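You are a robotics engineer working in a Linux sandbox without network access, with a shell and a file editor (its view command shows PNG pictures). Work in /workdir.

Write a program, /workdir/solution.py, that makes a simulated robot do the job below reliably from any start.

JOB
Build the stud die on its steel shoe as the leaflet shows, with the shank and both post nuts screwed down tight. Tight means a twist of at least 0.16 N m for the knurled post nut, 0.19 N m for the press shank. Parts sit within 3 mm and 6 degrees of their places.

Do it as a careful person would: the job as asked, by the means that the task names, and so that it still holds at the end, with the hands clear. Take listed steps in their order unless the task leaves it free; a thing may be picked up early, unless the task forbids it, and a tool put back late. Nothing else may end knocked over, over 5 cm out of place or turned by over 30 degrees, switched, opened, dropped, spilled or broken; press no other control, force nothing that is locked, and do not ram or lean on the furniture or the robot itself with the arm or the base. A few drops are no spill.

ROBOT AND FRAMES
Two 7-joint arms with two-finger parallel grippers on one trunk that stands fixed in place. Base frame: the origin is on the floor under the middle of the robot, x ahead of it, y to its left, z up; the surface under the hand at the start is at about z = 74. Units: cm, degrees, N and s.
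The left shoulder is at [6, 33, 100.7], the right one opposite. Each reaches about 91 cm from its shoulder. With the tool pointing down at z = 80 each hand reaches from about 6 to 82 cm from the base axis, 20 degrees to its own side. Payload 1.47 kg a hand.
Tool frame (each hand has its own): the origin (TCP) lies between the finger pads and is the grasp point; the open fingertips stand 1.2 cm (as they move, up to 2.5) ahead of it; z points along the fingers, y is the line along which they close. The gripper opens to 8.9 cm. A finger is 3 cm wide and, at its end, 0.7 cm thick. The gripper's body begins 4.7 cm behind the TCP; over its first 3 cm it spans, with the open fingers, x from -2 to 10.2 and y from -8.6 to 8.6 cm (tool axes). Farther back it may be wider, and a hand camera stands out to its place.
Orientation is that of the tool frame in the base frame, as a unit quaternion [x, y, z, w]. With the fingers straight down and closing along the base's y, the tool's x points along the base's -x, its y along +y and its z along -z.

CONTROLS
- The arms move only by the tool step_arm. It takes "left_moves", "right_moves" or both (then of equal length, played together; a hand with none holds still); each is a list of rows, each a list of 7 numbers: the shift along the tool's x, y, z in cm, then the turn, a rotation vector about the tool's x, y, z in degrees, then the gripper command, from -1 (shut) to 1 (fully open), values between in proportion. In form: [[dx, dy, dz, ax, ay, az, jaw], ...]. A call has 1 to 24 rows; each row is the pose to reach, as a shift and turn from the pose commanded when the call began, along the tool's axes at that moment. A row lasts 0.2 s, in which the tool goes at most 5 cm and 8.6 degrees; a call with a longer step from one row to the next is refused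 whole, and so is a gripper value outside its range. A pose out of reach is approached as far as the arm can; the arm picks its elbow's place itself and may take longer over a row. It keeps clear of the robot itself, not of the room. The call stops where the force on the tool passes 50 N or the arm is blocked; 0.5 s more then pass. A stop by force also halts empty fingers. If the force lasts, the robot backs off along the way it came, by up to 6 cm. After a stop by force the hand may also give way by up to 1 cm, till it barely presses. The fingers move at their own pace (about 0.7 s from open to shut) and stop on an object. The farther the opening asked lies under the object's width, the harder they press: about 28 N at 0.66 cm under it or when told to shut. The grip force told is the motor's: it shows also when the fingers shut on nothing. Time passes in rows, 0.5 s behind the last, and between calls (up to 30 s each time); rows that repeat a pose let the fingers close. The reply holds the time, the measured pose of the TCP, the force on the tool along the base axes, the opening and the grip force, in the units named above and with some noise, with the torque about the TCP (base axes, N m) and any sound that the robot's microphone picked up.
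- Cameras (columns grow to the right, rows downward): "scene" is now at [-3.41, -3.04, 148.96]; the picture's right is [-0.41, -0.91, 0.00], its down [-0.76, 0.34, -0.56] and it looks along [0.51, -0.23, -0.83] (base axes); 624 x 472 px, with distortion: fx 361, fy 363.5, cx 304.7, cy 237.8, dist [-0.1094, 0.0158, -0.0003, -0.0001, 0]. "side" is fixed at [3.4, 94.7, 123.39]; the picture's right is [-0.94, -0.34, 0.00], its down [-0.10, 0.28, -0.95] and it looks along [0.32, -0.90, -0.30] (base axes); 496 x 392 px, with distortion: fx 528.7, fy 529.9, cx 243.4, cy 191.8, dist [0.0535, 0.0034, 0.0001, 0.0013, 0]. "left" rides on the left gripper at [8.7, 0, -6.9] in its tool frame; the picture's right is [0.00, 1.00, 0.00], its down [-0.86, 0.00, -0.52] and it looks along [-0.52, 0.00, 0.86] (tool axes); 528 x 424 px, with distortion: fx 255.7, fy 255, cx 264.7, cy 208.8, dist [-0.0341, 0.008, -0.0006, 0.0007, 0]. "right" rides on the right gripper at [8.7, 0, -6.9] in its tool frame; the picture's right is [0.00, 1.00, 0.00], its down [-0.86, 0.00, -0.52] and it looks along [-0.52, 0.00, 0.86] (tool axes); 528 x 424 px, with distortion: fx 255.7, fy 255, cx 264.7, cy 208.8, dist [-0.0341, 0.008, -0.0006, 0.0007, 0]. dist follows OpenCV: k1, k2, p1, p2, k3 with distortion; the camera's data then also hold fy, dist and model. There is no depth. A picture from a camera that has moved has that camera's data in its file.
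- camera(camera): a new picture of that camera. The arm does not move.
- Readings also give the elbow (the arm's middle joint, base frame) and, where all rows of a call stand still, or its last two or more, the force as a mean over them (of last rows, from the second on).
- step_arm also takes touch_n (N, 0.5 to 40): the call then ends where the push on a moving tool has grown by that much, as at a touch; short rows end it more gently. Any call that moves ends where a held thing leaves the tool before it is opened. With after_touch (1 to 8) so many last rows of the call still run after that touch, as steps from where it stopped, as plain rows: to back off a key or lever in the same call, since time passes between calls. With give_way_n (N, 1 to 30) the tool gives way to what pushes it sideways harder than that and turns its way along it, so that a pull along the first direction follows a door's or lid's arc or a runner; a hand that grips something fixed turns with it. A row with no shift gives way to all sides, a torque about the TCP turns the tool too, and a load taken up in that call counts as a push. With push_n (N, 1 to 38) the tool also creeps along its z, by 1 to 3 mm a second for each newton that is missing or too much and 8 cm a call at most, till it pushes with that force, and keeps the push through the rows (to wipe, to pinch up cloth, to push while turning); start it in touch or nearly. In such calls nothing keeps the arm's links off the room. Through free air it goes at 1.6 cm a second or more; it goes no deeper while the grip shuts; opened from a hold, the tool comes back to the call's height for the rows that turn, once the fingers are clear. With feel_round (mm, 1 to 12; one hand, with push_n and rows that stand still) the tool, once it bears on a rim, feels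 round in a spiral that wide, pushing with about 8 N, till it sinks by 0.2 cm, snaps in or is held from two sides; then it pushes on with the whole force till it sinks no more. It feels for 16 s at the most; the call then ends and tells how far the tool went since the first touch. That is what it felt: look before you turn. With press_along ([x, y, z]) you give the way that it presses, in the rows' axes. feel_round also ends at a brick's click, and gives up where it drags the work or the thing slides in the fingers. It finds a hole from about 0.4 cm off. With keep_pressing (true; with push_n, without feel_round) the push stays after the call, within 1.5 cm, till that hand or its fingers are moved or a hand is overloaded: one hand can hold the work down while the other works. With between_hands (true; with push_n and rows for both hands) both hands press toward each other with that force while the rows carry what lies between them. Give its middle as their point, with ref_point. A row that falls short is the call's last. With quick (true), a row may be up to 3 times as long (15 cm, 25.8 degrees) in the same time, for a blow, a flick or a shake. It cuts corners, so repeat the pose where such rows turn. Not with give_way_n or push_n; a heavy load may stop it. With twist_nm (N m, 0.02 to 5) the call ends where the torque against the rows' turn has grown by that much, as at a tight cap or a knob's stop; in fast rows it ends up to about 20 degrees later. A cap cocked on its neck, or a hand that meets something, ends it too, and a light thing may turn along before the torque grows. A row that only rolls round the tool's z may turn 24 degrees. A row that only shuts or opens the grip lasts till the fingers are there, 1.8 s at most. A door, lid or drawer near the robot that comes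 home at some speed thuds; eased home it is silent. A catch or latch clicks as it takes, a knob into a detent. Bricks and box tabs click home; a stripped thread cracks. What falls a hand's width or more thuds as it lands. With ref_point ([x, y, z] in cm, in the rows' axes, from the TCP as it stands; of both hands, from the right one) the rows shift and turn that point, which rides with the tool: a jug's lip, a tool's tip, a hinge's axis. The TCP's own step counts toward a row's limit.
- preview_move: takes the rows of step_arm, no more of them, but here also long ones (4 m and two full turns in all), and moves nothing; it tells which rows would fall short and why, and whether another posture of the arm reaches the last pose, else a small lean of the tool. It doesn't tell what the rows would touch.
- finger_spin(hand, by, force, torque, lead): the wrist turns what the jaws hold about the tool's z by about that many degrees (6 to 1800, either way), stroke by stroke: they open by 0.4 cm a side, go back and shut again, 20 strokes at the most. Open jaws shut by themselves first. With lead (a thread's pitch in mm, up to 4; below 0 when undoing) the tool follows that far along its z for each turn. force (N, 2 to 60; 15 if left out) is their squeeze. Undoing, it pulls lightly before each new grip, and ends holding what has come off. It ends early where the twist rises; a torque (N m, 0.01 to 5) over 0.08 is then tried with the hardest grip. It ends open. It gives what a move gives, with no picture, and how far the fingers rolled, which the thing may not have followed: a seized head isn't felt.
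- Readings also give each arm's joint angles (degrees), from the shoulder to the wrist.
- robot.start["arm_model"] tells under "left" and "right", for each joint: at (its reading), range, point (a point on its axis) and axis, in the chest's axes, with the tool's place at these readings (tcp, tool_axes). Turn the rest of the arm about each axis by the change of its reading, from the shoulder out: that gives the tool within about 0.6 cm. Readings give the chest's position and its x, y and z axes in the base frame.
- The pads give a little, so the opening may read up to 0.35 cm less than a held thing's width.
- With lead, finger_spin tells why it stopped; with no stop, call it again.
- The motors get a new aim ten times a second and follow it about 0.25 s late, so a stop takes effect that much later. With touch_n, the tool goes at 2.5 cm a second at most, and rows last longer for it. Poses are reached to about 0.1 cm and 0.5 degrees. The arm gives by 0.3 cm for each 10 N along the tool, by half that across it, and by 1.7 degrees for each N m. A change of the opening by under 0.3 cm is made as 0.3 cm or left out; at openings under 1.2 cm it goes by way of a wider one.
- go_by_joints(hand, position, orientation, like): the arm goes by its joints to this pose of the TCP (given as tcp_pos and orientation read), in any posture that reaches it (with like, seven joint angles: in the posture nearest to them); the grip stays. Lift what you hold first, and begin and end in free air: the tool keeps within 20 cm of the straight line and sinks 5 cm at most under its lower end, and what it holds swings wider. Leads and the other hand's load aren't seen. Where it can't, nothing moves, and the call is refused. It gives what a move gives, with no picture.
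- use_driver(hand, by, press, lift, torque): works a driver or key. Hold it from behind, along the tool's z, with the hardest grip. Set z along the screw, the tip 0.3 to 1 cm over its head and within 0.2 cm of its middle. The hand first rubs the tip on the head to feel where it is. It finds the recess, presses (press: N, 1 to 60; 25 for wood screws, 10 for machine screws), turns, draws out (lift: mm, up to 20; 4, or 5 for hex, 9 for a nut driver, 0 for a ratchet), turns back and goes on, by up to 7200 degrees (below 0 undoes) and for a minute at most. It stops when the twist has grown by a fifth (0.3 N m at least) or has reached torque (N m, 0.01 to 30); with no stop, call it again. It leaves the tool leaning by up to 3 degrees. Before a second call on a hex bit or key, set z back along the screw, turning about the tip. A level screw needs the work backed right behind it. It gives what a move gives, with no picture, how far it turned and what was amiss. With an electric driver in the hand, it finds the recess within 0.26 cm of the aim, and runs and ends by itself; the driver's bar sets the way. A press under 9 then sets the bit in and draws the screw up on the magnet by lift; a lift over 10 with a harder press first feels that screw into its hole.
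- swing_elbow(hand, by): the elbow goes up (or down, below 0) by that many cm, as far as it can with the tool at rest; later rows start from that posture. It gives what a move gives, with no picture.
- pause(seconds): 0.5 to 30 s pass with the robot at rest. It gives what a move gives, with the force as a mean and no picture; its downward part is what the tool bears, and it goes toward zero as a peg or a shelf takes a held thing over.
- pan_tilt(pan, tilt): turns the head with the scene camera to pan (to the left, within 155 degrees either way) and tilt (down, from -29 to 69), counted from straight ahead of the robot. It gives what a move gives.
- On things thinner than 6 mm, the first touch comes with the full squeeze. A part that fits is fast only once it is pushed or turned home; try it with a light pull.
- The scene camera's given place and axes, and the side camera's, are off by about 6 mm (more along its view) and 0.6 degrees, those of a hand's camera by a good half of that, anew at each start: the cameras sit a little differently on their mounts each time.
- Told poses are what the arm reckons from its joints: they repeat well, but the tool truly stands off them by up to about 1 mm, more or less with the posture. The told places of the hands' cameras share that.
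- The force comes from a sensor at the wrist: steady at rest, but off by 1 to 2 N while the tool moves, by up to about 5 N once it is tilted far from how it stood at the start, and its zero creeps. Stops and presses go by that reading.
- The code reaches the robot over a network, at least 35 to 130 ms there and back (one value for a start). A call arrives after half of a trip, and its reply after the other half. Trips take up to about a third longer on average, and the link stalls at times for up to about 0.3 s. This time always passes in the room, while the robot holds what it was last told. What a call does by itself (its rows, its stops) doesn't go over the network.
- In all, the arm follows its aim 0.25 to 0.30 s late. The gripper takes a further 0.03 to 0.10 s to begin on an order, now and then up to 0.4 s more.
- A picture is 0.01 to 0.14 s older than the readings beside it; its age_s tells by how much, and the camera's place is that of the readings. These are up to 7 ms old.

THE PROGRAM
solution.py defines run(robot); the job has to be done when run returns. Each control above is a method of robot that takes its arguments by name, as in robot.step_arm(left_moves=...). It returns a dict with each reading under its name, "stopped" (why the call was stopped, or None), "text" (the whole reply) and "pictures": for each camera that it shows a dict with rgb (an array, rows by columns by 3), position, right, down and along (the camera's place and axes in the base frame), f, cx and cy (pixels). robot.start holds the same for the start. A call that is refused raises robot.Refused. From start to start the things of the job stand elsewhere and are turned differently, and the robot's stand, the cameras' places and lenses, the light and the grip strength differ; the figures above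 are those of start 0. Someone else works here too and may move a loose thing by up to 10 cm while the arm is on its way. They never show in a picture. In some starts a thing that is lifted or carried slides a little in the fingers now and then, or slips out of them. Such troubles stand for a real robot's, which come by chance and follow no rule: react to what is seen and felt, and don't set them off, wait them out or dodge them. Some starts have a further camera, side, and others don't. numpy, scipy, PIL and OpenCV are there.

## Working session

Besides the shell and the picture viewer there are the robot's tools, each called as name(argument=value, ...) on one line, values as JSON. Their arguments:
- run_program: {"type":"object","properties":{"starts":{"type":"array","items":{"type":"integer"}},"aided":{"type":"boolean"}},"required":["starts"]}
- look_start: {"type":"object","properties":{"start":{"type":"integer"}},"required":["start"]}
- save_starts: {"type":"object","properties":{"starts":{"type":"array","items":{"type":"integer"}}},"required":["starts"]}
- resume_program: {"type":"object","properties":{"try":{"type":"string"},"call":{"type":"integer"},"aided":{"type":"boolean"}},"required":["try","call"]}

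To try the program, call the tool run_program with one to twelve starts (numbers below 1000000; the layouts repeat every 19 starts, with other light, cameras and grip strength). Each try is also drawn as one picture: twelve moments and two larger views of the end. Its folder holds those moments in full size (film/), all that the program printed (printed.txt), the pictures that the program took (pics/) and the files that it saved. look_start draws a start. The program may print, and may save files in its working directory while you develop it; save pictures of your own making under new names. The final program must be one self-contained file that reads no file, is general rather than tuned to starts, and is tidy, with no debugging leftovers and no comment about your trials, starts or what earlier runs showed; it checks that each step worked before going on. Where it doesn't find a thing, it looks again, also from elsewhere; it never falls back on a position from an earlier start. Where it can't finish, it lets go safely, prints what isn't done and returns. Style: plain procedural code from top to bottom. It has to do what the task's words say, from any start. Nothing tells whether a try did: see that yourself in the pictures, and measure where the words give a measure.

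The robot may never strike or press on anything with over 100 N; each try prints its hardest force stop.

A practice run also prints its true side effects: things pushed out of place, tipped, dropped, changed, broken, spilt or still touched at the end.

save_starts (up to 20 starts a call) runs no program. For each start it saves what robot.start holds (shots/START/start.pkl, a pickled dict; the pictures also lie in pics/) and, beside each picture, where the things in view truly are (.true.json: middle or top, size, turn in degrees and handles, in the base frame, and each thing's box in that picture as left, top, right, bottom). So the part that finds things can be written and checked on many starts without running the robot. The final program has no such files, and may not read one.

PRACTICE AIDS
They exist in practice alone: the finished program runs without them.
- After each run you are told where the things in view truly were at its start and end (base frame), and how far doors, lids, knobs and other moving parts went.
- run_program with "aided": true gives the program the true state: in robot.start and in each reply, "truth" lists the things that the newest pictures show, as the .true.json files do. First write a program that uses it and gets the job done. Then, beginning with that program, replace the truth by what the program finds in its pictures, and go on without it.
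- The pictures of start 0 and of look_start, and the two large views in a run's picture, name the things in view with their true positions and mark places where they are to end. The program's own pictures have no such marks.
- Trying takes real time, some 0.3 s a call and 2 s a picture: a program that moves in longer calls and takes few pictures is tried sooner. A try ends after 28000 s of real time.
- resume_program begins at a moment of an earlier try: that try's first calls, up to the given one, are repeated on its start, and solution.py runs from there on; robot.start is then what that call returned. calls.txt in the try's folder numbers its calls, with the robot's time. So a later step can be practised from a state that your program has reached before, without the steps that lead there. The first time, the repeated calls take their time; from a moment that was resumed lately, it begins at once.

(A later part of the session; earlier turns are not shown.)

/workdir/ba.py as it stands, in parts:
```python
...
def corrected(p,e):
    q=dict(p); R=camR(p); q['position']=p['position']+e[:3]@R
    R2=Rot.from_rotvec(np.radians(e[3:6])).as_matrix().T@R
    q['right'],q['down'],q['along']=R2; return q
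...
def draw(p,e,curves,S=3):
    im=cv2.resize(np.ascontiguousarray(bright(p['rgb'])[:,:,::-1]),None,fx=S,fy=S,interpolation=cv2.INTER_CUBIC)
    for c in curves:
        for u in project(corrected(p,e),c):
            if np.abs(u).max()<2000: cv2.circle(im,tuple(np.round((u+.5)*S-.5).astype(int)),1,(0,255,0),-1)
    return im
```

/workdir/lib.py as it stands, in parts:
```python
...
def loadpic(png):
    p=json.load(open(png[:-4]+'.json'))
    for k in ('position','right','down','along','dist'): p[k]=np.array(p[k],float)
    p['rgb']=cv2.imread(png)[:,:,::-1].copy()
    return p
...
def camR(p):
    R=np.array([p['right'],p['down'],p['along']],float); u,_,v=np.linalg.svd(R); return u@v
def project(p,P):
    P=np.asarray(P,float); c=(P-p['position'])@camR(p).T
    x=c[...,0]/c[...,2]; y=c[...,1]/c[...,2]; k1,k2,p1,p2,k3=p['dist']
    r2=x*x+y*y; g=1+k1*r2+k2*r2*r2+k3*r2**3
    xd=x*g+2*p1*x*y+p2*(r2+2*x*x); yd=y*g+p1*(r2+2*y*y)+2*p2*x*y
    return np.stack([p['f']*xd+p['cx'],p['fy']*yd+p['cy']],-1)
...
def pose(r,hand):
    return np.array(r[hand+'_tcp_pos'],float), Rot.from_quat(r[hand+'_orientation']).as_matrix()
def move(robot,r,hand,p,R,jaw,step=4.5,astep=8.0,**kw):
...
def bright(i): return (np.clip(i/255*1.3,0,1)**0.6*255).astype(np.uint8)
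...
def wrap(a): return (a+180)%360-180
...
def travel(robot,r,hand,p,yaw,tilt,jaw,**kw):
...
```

View /workdir/tmp/a.png

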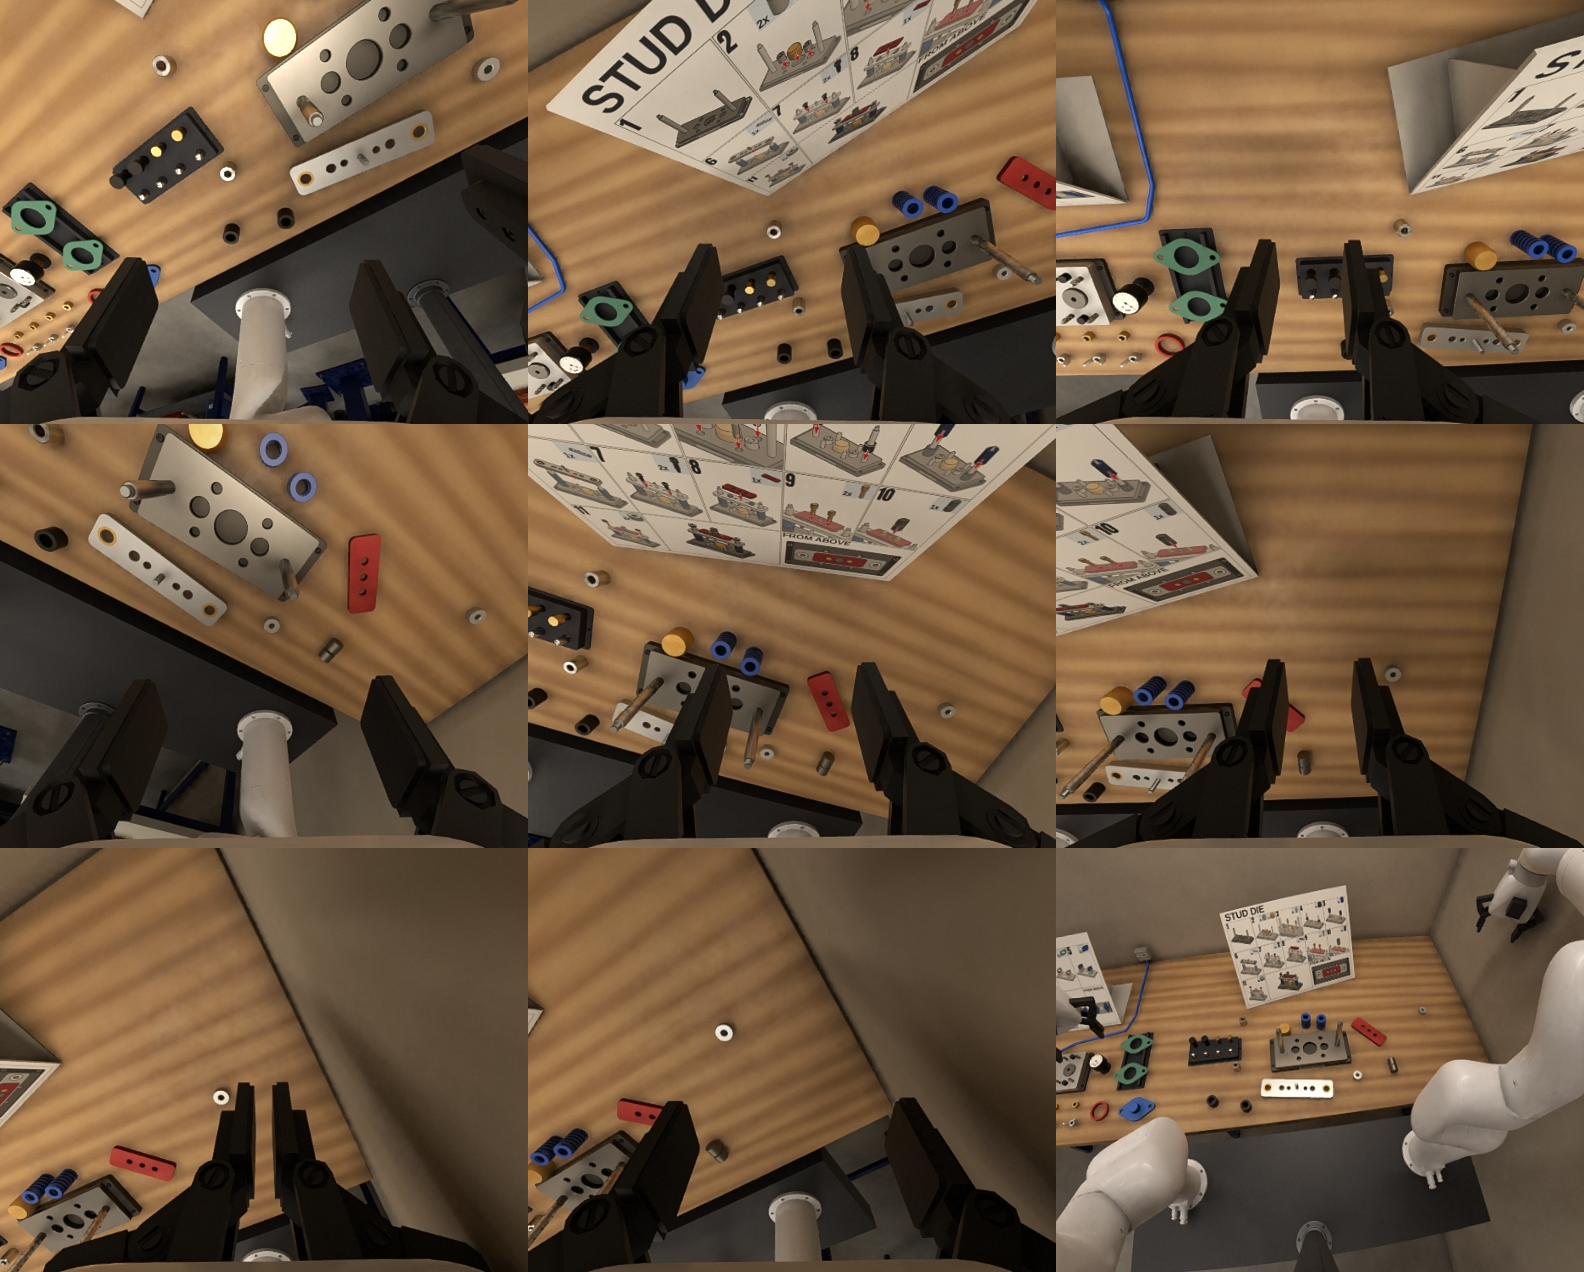

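```bash
cd /workdir
cat > fit2.py <<'E'
from lib import *
from scipy.optimize import least_squares
from ba import corrected, draw
np.set_printoptions(precision=3,suppress=True,linewidth=200)
GAMMA=1.0
def smooth(p):
    if 'sm' not in p: p['sm']=cv2.GaussianBlur(((p['rgb']/255)**GAMMA).astype(np.float32),(0,0),0.7)
    return p['sm']
def circle(c,r,n=32,pol=0):
    a=np.arange(n)*2*np.pi/n; u=np.c_[np.cos(a),np.sin(a),0*a]
    return np.c_[np.asarray(c)+r*u,u,np.full(n,pol)]
def line(a,b,out,n=10,pol=0):
    s=np.linspace(0,1,n)[:,None]; return np.c_[np.asarray(a)*(1-s)+np.asarray(b)*s,np.tile(out,(n,1)),np.full(n,pol)],np.asarray(b)-a
def find(p,pts,tan,pol,w):
    uv=project(p,pts); t=project(p,pts+0.01*tan)-uv; n=np.c_[t[:,1],-t[:,0]]; n/=np.linalg.norm(n,axis=1,keepdims=True)
    t=np.c_[-n[:,1],n[:,0]]
    s=np.arange(-w-1,w+1.01,0.25); g=(uv[:,None]+s[None,:,None]*n[:,None]).astype(np.float32)
    pr=sum(cv2.remap(smooth(p),*(g+k*t[:,None].astype(np.float32)).transpose(2,0,1),cv2.INTER_CUBIC) for k in(-1,0,1))/3
    d=pr[:,4:]-pr[:,:-4]; s=s[2:-2]
    m=np.linalg.norm(d,axis=2); m=np.where(pol[:,None]*d.sum(2)<0,0,m)
    k=np.clip(m.argmax(1),2,len(s)-3); i=np.arange(len(k)); a,b,c=m[i,k-2],m[i,k],m[i,k+2]
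    ok=(b>a)&(b>c)&(b>0.012)&(uv[:,0]>5)&(uv[:,0]<522)&(uv[:,1]>5)&(uv[:,1]<400)
    off=s[k]+0.5*0.5*(a-c)/np.minimum(a-2*b+c,-1e-9)
    return uv+off[:,None]*n,n,ok
def fit(P,model,x0,free,ws,mask=None,ecam=lambda x,i:x[:6]):
    x=np.array(x0,float); free=np.array(free)
    for w in ws:
        obs=[]
        for i,p in enumerate(P):
            smooth(p); M=model(x,i); q=corrected(p,ecam(x,i)); e,n,ok=find(q,M[:,:3],M[:,3:6],M[:,6],w)
            if mask: ok&=mask(q,M[:,:3])
            obs.append((e,n,ok))
        def res(z,sep=False):
            y=x.copy(); y[free]=z
            r=[((project(corrected(p,ecam(y,i)),model(y,i)[ok,:3])-e[ok])*n[ok]).sum(1) for i,(p,(e,n,ok)) in enumerate(zip(P,obs))]
            return r if sep else np.concatenate(r)
        s=least_squares(res,x[free],loss='cauchy',f_scale=max(0.2,w/5),max_nfev=12); x[free]=s.x
    return x,[round(float(np.median(np.abs(r))),2) for r in res(s.x,True)]
def ring(c,r,n=32,pol=0):
    a=np.arange(n)*2*np.pi/n; return np.c_[c[0]+r*np.cos(a),c[1]+r*np.sin(a),0*a+c[2],-np.sin(a),np.cos(a),0*a,0*a+pol]
def seg(a,b,n=10,pol=0):
    a=np.array(a,float);b=np.array(b,float);s=np.linspace(0,1,n)[:,None]; return np.c_[a+(b-a)*s,np.tile((b-a)/np.linalg.norm(b-a),(n,1)),np.full(n,pol)]
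def placed(M,R,t): return np.c_[M[:,:3]@R.T+t,M[:,3:6]@R.T,M[:,6]]
def shoe(g):
    r0,d1,r1,px,py,r2=g[:6]
    return np.vstack([ring((0,0,0),r0,48,-1)]+[ring((0,s*d1,0),r1,32,-1) for s in(1,-1)]+[ring((t*px,s*py,0),r2,20,-1) for s in(1,-1) for t in(1,-1)])
G=[2.216,4.6,1.27,3.1,3.8,.65]
def tip(w): return 2.53-5.5+np.sqrt(5.5**2-(w/2-.9)**2)
E
cat > t3.py <<'E'
from fit2 import *
import fit2
out=[]
for s in (0,3,6,9,11,14):
    S,L=pickle.load(open(f'runs/006_start{s}/log.pkl','rb'))
    for tags in (('cal',),('cal2',),('cal','cal2')):
        P=[l[3] for l in L if l[1] in tags]
        def model(x,i): return placed(shoe(np.array(G)+x[12]*np.array([1,0,1,0,0,1])),Rot.from_rotvec(np.radians(x[9:12])).as_matrix(),x[6:9])
        x=np.r_[np.zeros(6),S,76.25,0,0,0,0]
        x,m=fit(P,model,x,[0,1,2,6,7],(7,5,3))
        x,m=fit(P,model,x,[0,1,2,3,4,5,6,7,9,10,12],(2.5,1.5,1.2))
        r=[l[2] for l in L if l[1] in tags][0]; t,R=pose(r,'right')
        q=corrected(P[0],x[:6]); 
        print(s,tags[0],len(tags),x[:6],x[6:8]-S,x[9:],np.mean(m).round(2),'tipuv',project(q,t+R@[0,0,3]))
    out.append(x[:6])
    if s in(0,9):
        w=r['right_grip_width']; z=tip(w); C=[]
        for k in(1,-1): C+=[np.vstack([seg((1.6,k*w/2,z),(1.6,k*(w/2+.6),z),4),seg((1.6,k*w/2,z),(-1.6,k*w/2,z)),seg((1.6,k*(w/2+.6),z),(1.6,k*(w/2+.6),z-1),4),seg((-1.6,k*w/2,z),(-1.6,k*w/2,z-4)),seg((1.6,k*(w/2+1.3),z-1.2),(1.6,k*(w/2+1.3),z-3.5))])[:,:3]@R.T+t]
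        cv2.imwrite(f'tmp/f{s}.png',draw(P[0],x[:6],C,5)[1150:1900,400:2250])
np.save('tmp/e6.npy',out)
cv2.imwrite('tmp/a.png',np.vstack([cv2.imread(f'tmp/f{s}.png')[:600] for s in(0,9)]))
E
time python3 t3.py
```

```text
0 cal 1 [-0.251 -0.026 -0.543  0.073 -0.031 -0.115] [-0.002  0.064] [0.202 0.376 0.    0.016] 0.18 tipuv [269.67  252.041]
0 cal2 1 [-0.238 -0.158 -0.556 -0.197 -0.08  -0.103] [-0.007  0.059] [0.235 0.173 0.    0.017] 0.14 tipuv [268.975 253.891]
0 cal 2 [-0.202 -0.113 -0.554 -0.121 -0.137 -0.138] [-0.004  0.062] [0.25  0.313 0.    0.016] 0.16 tipuv [269.18 252.76]
3 cal 1 [-0.212  0.097  0.18  -0.077  0.225  0.314] [0.033 0.014] [0.087 0.094 0.    0.032] 0.14 tipuv [268.459 251.998]
3 cal2 1 [-0.21  -0.145  0.111 -0.506  0.188  0.29 ] [0.041 0.016] [ 0.158 -0.096  0.     0.036] 0.1 tipuv [267.57  254.239]
3 cal 2 [-0.136  0.141  0.174  0.019  0.062  0.252] [0.037 0.015] [0.116 0.052 0.    0.034] 0.12 tipuv [267.617 251.555]
6 cal 1 [-0.087  0.103 -0.072 -0.184  0.236 -0.032] [ 0.017 -0.067] [0.099 0.005 0.    0.036] 0.15 tipuv [266.351 251.398]
6 cal2 1 [-0.278  0.054 -0.114 -0.286  0.56   0.111] [ 0.008 -0.053] [ 0.155 -0.066  0.     0.037] 0.12 tipuv [269.874 250.442]
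6 cal 2 [-0.106  0.114 -0.084 -0.167  0.278 -0.013] [ 0.013 -0.06 ] [ 0.1   -0.009  0.     0.036] 0.14 tipuv [266.54  251.211]
9 cal 1 [ 0.041 -0.038 -0.311  0.467 -0.006  0.072] [-0.013 -0.012] [0.096 0.103 0.    0.036] 0.16 tipuv [263.55  254.251]
9 cal2 1 [-0.139 -0.321 -0.387 -0.106  0.317  0.194] [-0.025 -0.025] [ 0.347 -0.011  0.     0.039] 0.12 tipuv [264.892 257.39 ]
9 cal 2 [-0.012 -0.152 -0.336  0.21   0.105  0.122] [-0.018 -0.019] [0.177 0.136 0.    0.037] 0.15 tipuv [264.126 255.173]
11 cal 1 [ 0.087  0.086  0.461 -0.249  0.233  0.629] [0.069 0.123] [ 0.446 -0.515  0.     0.039] 0.14 tipuv [262.728 251.029]
11 cal2 1 [ 0.006 -0.04   0.411 -0.499  0.384  0.673] [0.081 0.136] [ 0.228 -0.36   0.     0.043] 0.1 tipuv [262.114 253.549]
11 cal 2 [ 0.07   0.074  0.444 -0.284  0.272  0.642] [0.074 0.129] [ 0.392 -0.488  0.     0.041] 0.13 tipuv [262.918 251.046]
14 cal 1 [-0.219 -0.033 -0.177 -0.536  0.515 -0.129] [0.061 0.027] [0.177 0.006 0.    0.041] 0.14 tipuv [266.308 250.839]
14 cal2 1 [-0.304 -0.174 -0.237 -0.751  0.607 -0.092] [0.066 0.022] [ 0.159 -0.344  0.     0.044] 0.09 tipuv [267.174 253.142]
14 cal 2 [-0.116  0.074 -0.178 -0.298  0.297 -0.211] [0.063 0.024] [ 0.11  -0.108  0.     0.043] 0.12 tipuv [265.233 249.846]
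real	0m12.541s
user	0m15.936s
sys	0m0.182s
```

View /workdir/tmp/a.png

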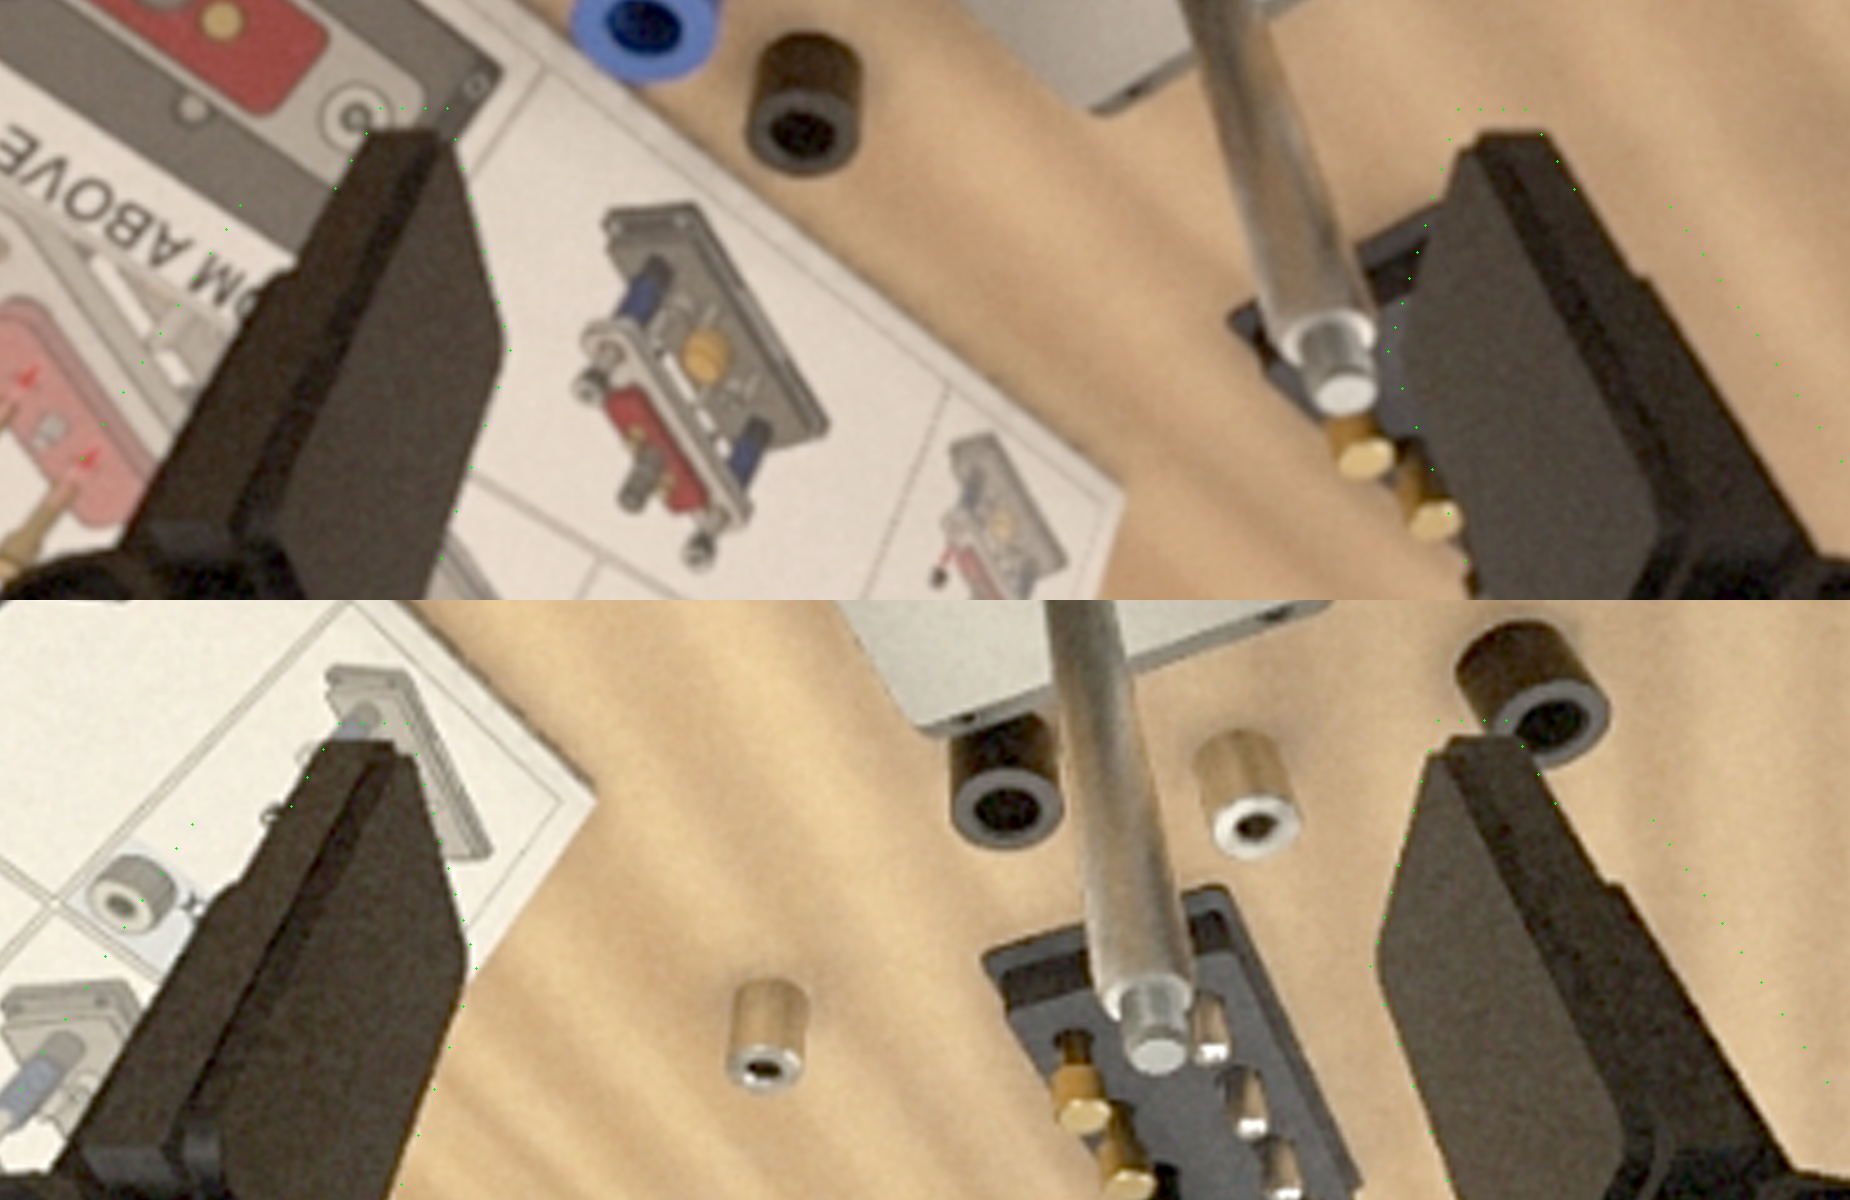

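```bash
cd /workdir; cat > t4.py <<'E'
from fit2 import *
import fit2,sys
fit2.GAMMA=float(sys.argv[1])
ST=(0,3,6,9,11,14); P=[];I=[];SS=[];FR=[]
for j,s in enumerate(ST):
    S,L=pickle.load(open(f'runs/006_start{s}/log.pkl','rb')); SS.append(S)
    for l in L:
        if l[1] in('cal','cal2'):
            P.append(l[3]); I.append(j)
# tool frame from camera data
A=np.radians(31.17); RC=np.array([[0,1,0],[-np.cos(A),0,-np.sin(A)],[-np.sin(A),0,np.cos(A)]])
T=[]
for s in ST:
    S,L=pickle.load(open(f'runs/006_start{s}/log.pkl','rb'))
    for l in L:
        if l[0]!='scene':
            t,R=pose(l[2],l[0]); T.append(np.r_[R.T@(l[3]['position']-t),(camR(l[3])@R).ravel()])
T=np.array(T); print(T.mean(0).round(4),T.std(0).round(4)); C0=T.mean(0)[:3]*[1,0,1]; A=np.arctan2(-T.mean(0)[9],T.mean(0)[11]); print(np.degrees(A))
RC=np.array([[0,1,0],[-np.cos(A),0,-np.sin(A)],[-np.sin(A),0,np.cos(A)]])
for p in P: R=camR(p).T@RC; FR.append((R,p['position']-R@C0))
def fingers(g):
    M=[]
    for k in(1,-1):
        M+=[seg((g[0],k*4.65,1.2),(g[0],k*4.95,1.2),5),
            seg((0.9,k*g[1],1.24),(-1.2,k*g[2],1.24),12),
            seg((-1.5,k*g[3],0.8),(-1.5,k*g[4],-2.2),20),
            seg((1.5,k*g[5],1.0),(1.5,k*g[6],0.15),8),
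            seg((1.5,k*g[7],-0.3),(1.5,k*g[8],-2.0),14)]
    return np.vstack(M)
g0=[1.38,4.46,4.46,4.5,4.5,5.08,5.08,5.45,5.45]
E6=np.load('tmp/e6.npy')
x=np.r_[g0,np.concatenate([np.r_[E6[j],SS[j],76.25,0,0,0,.035] for j in range(6)])]
def sub(x,i): return x[9+13*I[i]:22+13*I[i]]
def model(x,i):
    y=sub(x,i)
    return np.vstack([placed(shoe(np.array(G)+y[12]*np.array([1,0,1,0,0,1])),Rot.from_rotvec(np.radians(y[9:12])).as_matrix(),y[6:9]),placed(fingers(x[:9]),*FR[i])])
free=list(range(9))+[9+13*j+k for j in range(6) for k in(0,1,2,3,4,5,6,7,8,9,10,11,12)]
for w in (5,3,2,1.5):
    obs=[]
    for i,p in enumerate(P):
        smooth(p); M=model(x,i); obs.append(find(corrected(p,sub(x,i)[:6]),M[:,:3],M[:,3:6],M[:,6],w))
    def res1(y,i):
        e,n,ok=obs[i]; return ((project(corrected(P[i],sub(y,i)[:6]),model(y,i)[ok,:3])-e[ok])*n[ok]).sum(1)
    for it in range(3):
        H=np.zeros((len(x),len(x))); b=np.zeros(len(x)); med=[]
        for i in range(len(P)):
            r=res1(x,i); idx=list(range(9))+list(range(9+13*I[i],22+13*I[i])); J=np.array([(res1(x+1e-3*np.eye(len(x))[k],i)-r)/1e-3 for k in idx]).T
            W=1/(1+(r/max(.25,w/5))**2); H[np.ix_(idx,idx)]+=J.T@(J*W[:,None]); b[idx]+=J.T@(W*r); med.append((np.median(np.abs(r[:-100])),np.median(np.abs(r[-100:]))))
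        for j in range(6):
            for k,sg,m in [(0,.2,0),(1,.2,0),(2,.3,0),(3,.25,0),(4,.25,0),(5,.25,0),(8,.1,76.25)]: H[9+13*j+k,9+13*j+k]+=1/sg**2; b[9+13*j+k]+=(x[9+13*j+k]-m)/sg**2
        x-=np.linalg.solve(H,b)
print(x[:9],np.mean(med,0))
for j in range(6): y=x[9+13*j:22+13*j].copy(); y[6:8]-=SS[j]; print(y)
np.save('tmp/xj.npy',x)
E
time python3 t4.py 1; python3 t4.py 2.2
```

```text
[ 8.664 -0.025 -6.923 -0.001  1.     0.    -0.856 -0.001 -0.517 -0.517 -0.001  0.856] [0.055 0.059 0.017 0.001 0.    0.001 0.001 0.001 0.001 0.001 0.001 0.001]
31.1393745459028
[1.554 4.421 4.428 4.459 4.461 5.2   5.202 5.285 5.306] [0.138 0.153]
[-0.274 -0.163 -0.441 -0.094 -0.004 -0.11  -0.004  0.063 76.134  0.239  0.324  0.015  0.016]
[-0.159  0.102  0.236  0.011  0.111  0.24   0.037  0.015 76.184  0.135  0.054  0.031  0.033]
[-0.122  0.091 -0.047 -0.169  0.299  0.012  0.014 -0.061 76.207  0.13  -0.041 -0.011  0.036]
[ 0.076 -0.144 -0.301  0.255 -0.086  0.182 -0.019 -0.017 76.223  0.185  0.092 -0.129  0.036]
[ 0.034  0.062  0.456 -0.297  0.324  0.719  0.074  0.129 76.24   0.392 -0.45  -0.058  0.041]
[-0.144  0.071 -0.214 -0.332  0.339 -0.175  0.064  0.024 76.268  0.145 -0.136 -0.016  0.043]
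[ 8.664 -0.025 -6.923 -0.001  1.     0.    -0.856 -0.001 -0.517 -0.517 -0.001  0.856] [0.055 0.059 0.017 0.001 0.    0.001 0.001 0.001 0.001 0.001 0.001 0.001]
31.1393745459028
[1.593 4.398 4.405 4.45  4.454 5.212 5.212 5.299 5.318] [0.116 0.133]
[-0.277 -0.169 -0.43  -0.075  0.004 -0.104 -0.004  0.064 76.16   0.248  0.267  0.036  0.053]
[-0.157  0.089  0.252  0.017  0.105  0.249  0.038  0.015 76.204  0.146  0.051  0.029  0.06 ]
[-0.113  0.076 -0.024 -0.163  0.275  0.045  0.015 -0.061 76.219  0.11  -0.001 -0.037  0.059]
[ 0.069 -0.16  -0.278  0.262 -0.067  0.157 -0.019 -0.017 76.229  0.155  0.101 -0.093  0.057]
[ 0.032  0.048  0.475 -0.288  0.335  0.707  0.075  0.128 76.249  0.341 -0.326 -0.044  0.06 ]
[-0.142  0.055 -0.187 -0.322  0.338 -0.175  0.063  0.024 76.27   0.093 -0.085 -0.001  0.058]
real	0m10.117s
user	0m9.742s
sys	0m0.390s
```

```bash
cd /workdir; cat > t5.py <<'E'
from fit2 import *
for s in (0,9):
    S,L=pickle.load(open(f'runs/006_start{s}/log.pkl','rb'))
    for l in L[2:]:
        if l[0]!='scene':
            t,R=pose(l[2],l[0]); print(s,l[0],l[1],R.T@(l[3]['position']-t),t,l[2][l[0]+'_grip_width'],(camR(l[3])@R)[[0,0,2],[0,2,0]].round(4))
E
python3 t5.py
```

```text
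0 left survey [ 8.608 -0.149 -6.906] [ 63.97  29.99 106.05] 3.08 [-0.004 -0.002 -0.517]
0 left survey [ 8.636 -0.169 -6.906] [ 40.02  32.97 106.02] 0.8 [-0.002 -0.002 -0.517]
0 right survey [ 8.719 -0.043 -6.919] [ 39.96  -9.98 106.05] 8.88 [-0.002  0.002 -0.517]
0 right survey [ 8.732 -0.05  -6.915] [ 62.01 -12.01 105.98] 5.8 [-0.002  0.001 -0.517]
0 right survey [ 8.713 -0.06  -6.917] [ 65.98 -34.97 105.96] 3.08 [-0.002 -0.002 -0.517]
0 right survey [ 8.657 -0.042 -6.93 ] [ 60.   -60.05 106.04] 0.8 [-0.003  0.001 -0.517]
0 right survey [ 8.659 -0.073 -6.938] [ 39.98 -59.96 106.07] 8.88 [-0.002 -0.001 -0.515]
0 right survey [ 8.668 -0.045 -6.932] [ 40.   -34.98 105.98] 8.88 [-0.003  0.001 -0.515]
0 right cal [ 8.608  0.012 -6.923] [ 49.99 -30.    92.93] 8.88 [-0.003 -0.    -0.516]
0 right cal [ 8.639 -0.073 -6.946] [ 50.01 -29.96  93.03] 8.88 [-0.002  0.001 -0.516]
0 right cal [ 8.737 -0.018 -6.913] [ 50.01 -30.04  93.03] 8.88 [-0.003  0.    -0.518]
0 right cal [ 8.669  0.027 -6.931] [ 49.98 -30.02  93.  ] 8.88 [-0.002 -0.001 -0.516]
0 right cal2 [ 8.681  0.047 -6.928] [ 50.   -30.01  99.98] 8.88 [-0.002  0.    -0.518]
0 right cal2 [ 8.717 -0.027 -6.926] [ 50.01 -30.    99.98] 8.88 [-0.002 -0.001 -0.516]
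0 right cal2 [ 8.668 -0.038 -6.894] [ 50.02 -29.91  99.98] 8.88 [-0.003 -0.001 -0.518]
0 right cal2 [ 8.614  0.031 -6.937] [ 50.02 -30.05 100.06] 8.88 [-0.003 -0.001 -0.517]
9 left survey [ 8.632 -0.136 -6.939] [ 64.11  29.97 105.92] 3.07 [ 0.     0.001 -0.517]
9 left survey [ 8.656 -0.117 -6.878] [ 39.94  33.1  106.03] 0.79 [ 0.002  0.003 -0.518]
9 right survey [ 8.746 -0.046 -6.909] [ 40.    -9.98 105.89] 8.88 [ 0.001  0.002 -0.518]
9 right survey [ 8.669 -0.044 -6.929] [ 62.08 -12.06 106.08] 5.81 [ 0.001  0.002 -0.517]
9 right survey [ 8.647 -0.051 -6.9  ] [ 66.07 -34.96 106.04] 3.07 [-0.    -0.    -0.517]
9 right survey [ 8.655 -0.048 -6.935] [ 59.92 -60.03 106.  ] 0.79 [-0.001  0.001 -0.518]
9 right survey [ 8.628 -0.061 -6.946] [ 40.02 -59.97 105.91] 8.88 [ 0.002  0.001 -0.518]
9 right survey [ 8.68  -0.059 -6.915] [ 40.   -35.   106.02] 8.88 [ 0.001  0.002 -0.518]
9 right cal [ 8.603  0.006 -6.933] [65.02 -9.93 93.02] 8.88 [ 0.001 -0.001 -0.518]
9 right cal [ 8.673 -0.033 -6.954] [ 64.99 -10.    93.  ] 8.88 [ 0.001  0.001 -0.517]
9 right cal [ 8.748 -0.007 -6.95 ] [ 65.04 -10.05  92.96] 8.88 [ 0.     0.    -0.516]
9 right cal [ 8.683  0.054 -6.917] [ 64.97 -10.03  93.  ] 8.88 [ 0.001 -0.001 -0.517]
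9 right cal2 [ 8.625  0.047 -6.947] [ 64.96  -9.93 100.01] 8.88 [ 0.001 -0.001 -0.516]
9 right cal2 [ 8.739 -0.019 -6.904] [ 65.02 -10.04 100.  ] 8.88 [ 0.001  0.001 -0.517]
9 right cal2 [ 8.67  -0.073 -6.946] [64.96 -9.99 99.97] 8.88 [ 0.001  0.    -0.518]
9 right cal2 [ 8.635  0.001 -6.929] [ 65.03  -9.97 100.01] 8.88 [ 0.    -0.001 -0.519]
```

```bash
cd /workdir
cat > solution.py <<'E'
import sys; sys.path.insert(0,'/workdir')
from lib import *
def tip(w): return 2.53-5.5+np.sqrt(5.5**2-(w/2-.9)**2)
def run(robot):
    r=robot.start; H='right'
    J=lambda w:w/4.44-1
    def st(t): print(t,'|',(r['stopped'] or '')[:40],r['right_tcp_pos'],r['right_ft_force'],r['right_grip_width'],r['right_grip_force'],[ (k,v) for k,v in r.items() if not k.startswith(('left','right','chest','head','time','text','stopped','pictures','truth'))])
    def go(p,yaw,jaw,**kw):
        nonlocal r; r=travel(robot,r,H,p,yaw,0,jaw,**kw)
    def down(z,jaw,step=0.15,**kw):
        nonlocal r; p,R=pose(r,H); r=move(robot,r,H,[p[0],p[1],z],R,jaw,step=step,**kw)
    def grip(j):
        nonlocal r; r=robot.step_arm(right_moves=[[0,0,0,0,0,0,j]]*3)
    def pick(xy,top,w,depth,yaw):
        z=top-depth+tip(w); go([*xy,96],yaw,J(w+1.2)); go([*xy,z],yaw,J(w+1.2)); grip(-1); st('grip'); robot.camera(camera=H); go([*xy,96],yaw,-1); return z
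    def put(xy,z,yaw,w,feel=0):
        nonlocal r
        go([*xy,96],yaw,-1); go([*xy,z+.5],yaw,-1); robot.camera(camera=H); down(z-2.2,-1,touch_n=4); st('touch'); r=robot.pause(seconds=.5); st('rest')
        if feel:
            t=r['time']; r=robot.step_arm(right_moves=[[0,0,0,0,0,0,-1]]*2,push_n=8,feel_round=feel); st('feel %.1f'%(r['time']-t)); print(r['text'][:r['text'].find('time:')]); r=robot.pause(seconds=.5); st('rest')
        grip(J(w+.8)); st('open'); down(96,J(w+.8),step=3); robot.camera(camera=H)
    r=travel(robot,r,'left',[30,40,106],-120,0,1)
    go([34.2,-7.3,96],-90,1)
    for k in range(4):
        q=robot.camera(camera=H); r=robot.pause(seconds=.5); print(q['pictures'][H]['position'],r['right_tcp_pos'])
    S=np.array([50,-29.94])
    z=pick((34.2,-7.25),76.6,2.4,1.1,-90); put(S+[0,-4.6],z+2.25,-90,2.4)
    z=pick((40.4,15.25),76.6,2.4,1.1,-90); put(S+[.2,4.6],z+2.25,-270,2.4,4)
    z=pick((36.5,-.85),77.2,4.3,1.3,-90); put(S+[.1,.15],z+2.25,-135,4.3,4)
    z=pick((52,-4.95),77.7,1.2,1.,-180); put(S+[3.1,3.8],z+1.95,-270,1.2)
    z=pick((52,-.95),77.7,1.2,1.,-180); put(S+[-3.1+.2,3.8],z+1.95,-270,1.2,4)
    z=pick((52,3.05),77.7,1.2,1.,-180); put(np.array([42,-10]),z-.3,-180,1.2)
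E
```

```text
(no output)
```

run_program(starts=[0])

```text
start 0: the program ran to its end; ended at 162 s after 97 calls; force stops 0; side effects: none; picture: runs/007_start0/film.png
truly, at the start (base frame, cm): bronze pilot middle [36.5, -0.9, 75.6], turned 69.0 degrees; nest pin middle [52.0, 7.0, 76.0], turned -90.0 degrees; nest pin middle [52.0, 3.0, 76.0], turned -90.0 degrees; nest pin middle [52.0, -1.0, 76.0], turned -90.0 degrees; nest pin middle [52.0, -5.0, 76.0], turned -90.0 degrees; punch plate middle [35.9, -27.3, 76.1], turned -80.0 degrees; keeper plate middle [37.9, -61.1, 74.5], turned -116.0 degrees; anvil middle [34.2, -7.3, 75.3], turned 154.0 degrees; stop collar middle [60.8, -22.7, 75.3], turned -19.0 degrees; die spring middle [53.3, -50.2, 76.2], turned -16.0 degrees; punch middle [56.0, 7.0, 76.7], turned -90.0 degrees; headed dowel middle [56.0, -1.0, 76.4], turned -90.0 degrees; anvil middle [40.4, 15.2, 75.3], turned 163.0 degrees; stop collar middle [36.4, 9.3, 75.3], turned -175.0 degrees; die spring middle [59.8, -28.4, 76.2], turned -134.0 degrees; punch middle [56.0, 3.0, 76.7], turned -90.0 degrees
truly, at the end (base frame, cm): bronze pilot middle [49.8, -30.2, 77.4], turned 24.0 degrees; nest pin middle [52.0, 7.0, 76.0], turned -90.0 degrees; nest pin middle [42.1, -9.9, 75.7], turned -90.0 degrees; nest pin middle [46.9, -26.2, 77.0], turned -169.0 degrees; nest pin middle [53.1, -26.2, 77.0], turned 180.0 degrees; punch plate middle [35.9, -27.3, 76.1], turned -80.0 degrees; keeper plate middle [37.9, -61.1, 74.5], turned -116.0 degrees; anvil middle [50.0, -34.6, 76.6], turned 153.0 degrees; stop collar middle [60.8, -22.7, 75.3], turned -19.0 degrees; die spring middle [53.3, -50.2, 76.2], turned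 -16.0 degrees; punch middle [56.0, 7.0, 76.7], turned -90.0 degrees; headed dowel middle [56.0, -1.0, 76.4], turned -90.0 degrees; anvil middle [50.0, -25.4, 76.6], turned -18.0 degrees; stop collar middle [36.4, 9.3, 75.3], turned -175.0 degrees; die spring middle [59.8, -28.4, 76.2], turned -134.0 degrees; punch middle [56.0, 3.0, 76.7], turned -90.0 degrees

[ 34.17   1.41 102.95] [34.17, -7.31, 96.0]
[ 34.17   1.41 102.95] [34.17, -7.32, 96.0]
grip |  [34.16, -7.3, 78.03] [-0.2, -0.5, -0.5] 2.36 27.2 []
touch | stopped in row 5 (right hand): the force [50.01, -34.5, 80.4] [-0.4, -1.0, -0.7] 2.36 27.7 []
rest |  [49.99, -34.45, 80.45] [0.5, -2.6, 0.9] 2.36 27.3 []
open |  [49.97, -34.4, 80.44] [-0.3, -0.2, -0.7] 3.16 0.2 []
grip |  [40.39, 15.25, 78.03] [-0.3, -0.3, -0.6] 2.28 27.6 []
touch | stopped in row 4 (right hand): the force [50.21, -25.28, 80.56] [0.0, -0.5, -0.3] 2.28 27.9 []
rest |  [50.21, -25.28, 80.56] [0.1, -0.5, -0.5] 2.28 28.0 []
feel 13.9 | stopped in row 2 (right hand): it sank a [49.78, -25.76, 80.13] [0.0, -0.2, 0.8] 2.28 28.4 [('the right tool went since the first touch', [-0.41, -0.46, -0.42])]

rest |  [49.81, -25.75, 80.13] [0.7, -0.6, -0.3] 2.28 27.6 []
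open |  [49.81, -25.75, 80.13] [0.3, -0.1, -0.9] 3.24 0.0 []
grip |  [36.5, -0.89, 78.35] [0.3, 0.1, -0.3] 4.28 27.8 []
touch | stopped in row 4 (right hand): the force [50.1, -29.91, 80.76] [0.2, -0.1, -3.5] 4.28 27.7 []
rest |  [50.12, -29.88, 80.78] [-0.5, -1.9, -2.9] 4.28 27.5 []
feel 3.2 | stopped in row 2 (right hand): it sank a [49.72, -30.31, 80.24] [1.1, -0.6, -2.5] 4.28 27.6 [('the right tool went since the first touch', [-0.37, -0.41, -0.52])]

rest |  [49.72, -30.32, 80.24] [0.8, 0.0, -3.6] 4.28 27.5 []
open |  [49.72, -30.32, 80.24] [0.1, 0.0, -0.7] 5.12 0.0 []
grip |  [52.02, -4.96, 79.27] [-0.2, 0.1, -0.3] 1.2 28.1 []
touch | stopped in row 11 (right hand): the forc [53.11, -26.19, 80.3] [0.3, -0.1, -0.5] 1.2 27.9 []
rest |  [53.11, -26.19, 80.3] [0.0, -0.1, -0.4] 1.2 27.8 []
open |  [53.11, -26.19, 80.29] [-0.1, 0.0, -0.6] 2.08 0.1 []
grip |  [51.98, -0.99, 79.25] [0.4, -0.4, 0.2] 1.2 27.9 []
touch | stopped in row 3 (right hand): the force [47.17, -26.02, 81.51] [-0.1, -0.2, -0.2] 1.2 27.8 []
rest |  [47.18, -26.01, 81.51] [-0.1, -0.3, -0.5] 1.2 27.6 []
feel 9.7 | stopped in row 2 (right hand): it sank a [46.85, -25.91, 80.33] [0.9, -0.4, 0.1] 1.2 27.9 [('the right tool went since the first touch', [-0.36, 0.11, -1.14])]

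rest |  [46.85, -25.91, 80.33] [0.5, -0.8, -0.1] 1.2 28.2 []
open |  [46.85, -25.92, 80.33] [0.1, -0.2, -0.3] 1.96 0.2 []
grip |  [52.02, 3.05, 79.31] [0.0, -0.1, -0.5] 1.2 27.9 []
touch | stopped in row 5 (right hand): the force [42.15, -9.95, 79.04] [0.0, -0.5, -0.6] 1.2 27.6 []
rest |  [42.13, -9.93, 79.04] [0.0, -0.5, -0.5] 1.2 28.3 []
open |  [42.13, -9.93, 79.04] [-0.2, -0.3, -0.8] 2.08 0.1 []
```

```bash
cd /workdir; cat runs/007_start0/printed.txt | cut -c1-400 | head -22; ls runs/007_start0/pics/*right.png | wc -l
```

```text
[ 34.18   1.41 102.94] [34.17, -7.31, 96.0]
[ 34.17   1.41 102.95] [34.17, -7.32, 96.0]
[ 34.17   1.41 102.95] [34.17, -7.31, 96.0]
[ 34.17   1.41 102.95] [34.17, -7.32, 96.0]
grip |  [34.16, -7.3, 78.03] [-0.2, -0.5, -0.5] 2.36 27.2 []
touch | stopped in row 5 (right hand): the force [50.01, -34.5, 80.4] [-0.4, -1.0, -0.7] 2.36 27.7 []
rest |  [49.99, -34.45, 80.45] [0.5, -2.6, 0.9] 2.36 27.3 []
open |  [49.97, -34.4, 80.44] [-0.3, -0.2, -0.7] 3.16 0.2 []
grip |  [40.39, 15.25, 78.03] [-0.3, -0.3, -0.6] 2.28 27.6 []
touch | stopped in row 4 (right hand): the force [50.21, -25.28, 80.56] [0.0, -0.5, -0.3] 2.28 27.9 []
rest |  [50.21, -25.28, 80.56] [0.1, -0.5, -0.5] 2.28 28.0 []
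feel 13.9 | stopped in row 2 (right hand): it sank a [49.78, -25.76, 80.13] [0.0, -0.2, 0.8] 2.28 28.4 [('the right tool went since the first touch', [-0.41, -0.46, -0.42])]

rest |  [49.81, -25.75, 80.13] [0.7, -0.6, -0.3] 2.28 27.6 []
open |  [49.81, -25.75, 80.13] [0.3, -0.1, -0.9] 3.24 0.0 []
grip |  [36.5, -0.89, 78.35] [0.3, 0.1, -0.3] 4.28 27.8 []
touch | stopped in row 4 (right hand): the force [50.1, -29.91, 80.76] [0.2, -0.1, -3.5] 4.28 27.7 []
rest |  [50.12, -29.88, 80.78] [-0.5, -1.9, -2.9] 4.28 27.5 []
feel 3.2 | stopped in row 2 (right hand): it sank a [49.72, -30.31, 80.24] [1.1, -0.6, -2.5] 4.28 27.6 [('the right tool went since the first touch', [-0.37, -0.41, -0.52])]

rest |  [49.72, -30.32, 80.24] [0.8, 0.0, -3.6] 4.28 27.5 []
open |  [49.72, -30.32, 80.24] [0.1, 0.0, -0.7] 5.12 0.0 []
23
```

```bash
cd /workdir; python3 - <<'E'
from lib import *
import glob
F=sorted(glob.glob('runs/007_start0/pics/*right.png'))[5:]
ims=[cv2.resize(bright(cv2.imread(F[k])[130:380,140:390]),None,fx=1.9,fy=1.9,interpolation=cv2.INTER_CUBIC) for k in (0,1,6,7,9,10,14,16)]
cv2.imwrite('tmp/a.png',np.vstack([np.hstack(ims[:4]),np.hstack(ims[4:])]))
E
```

```text
(no output)
```

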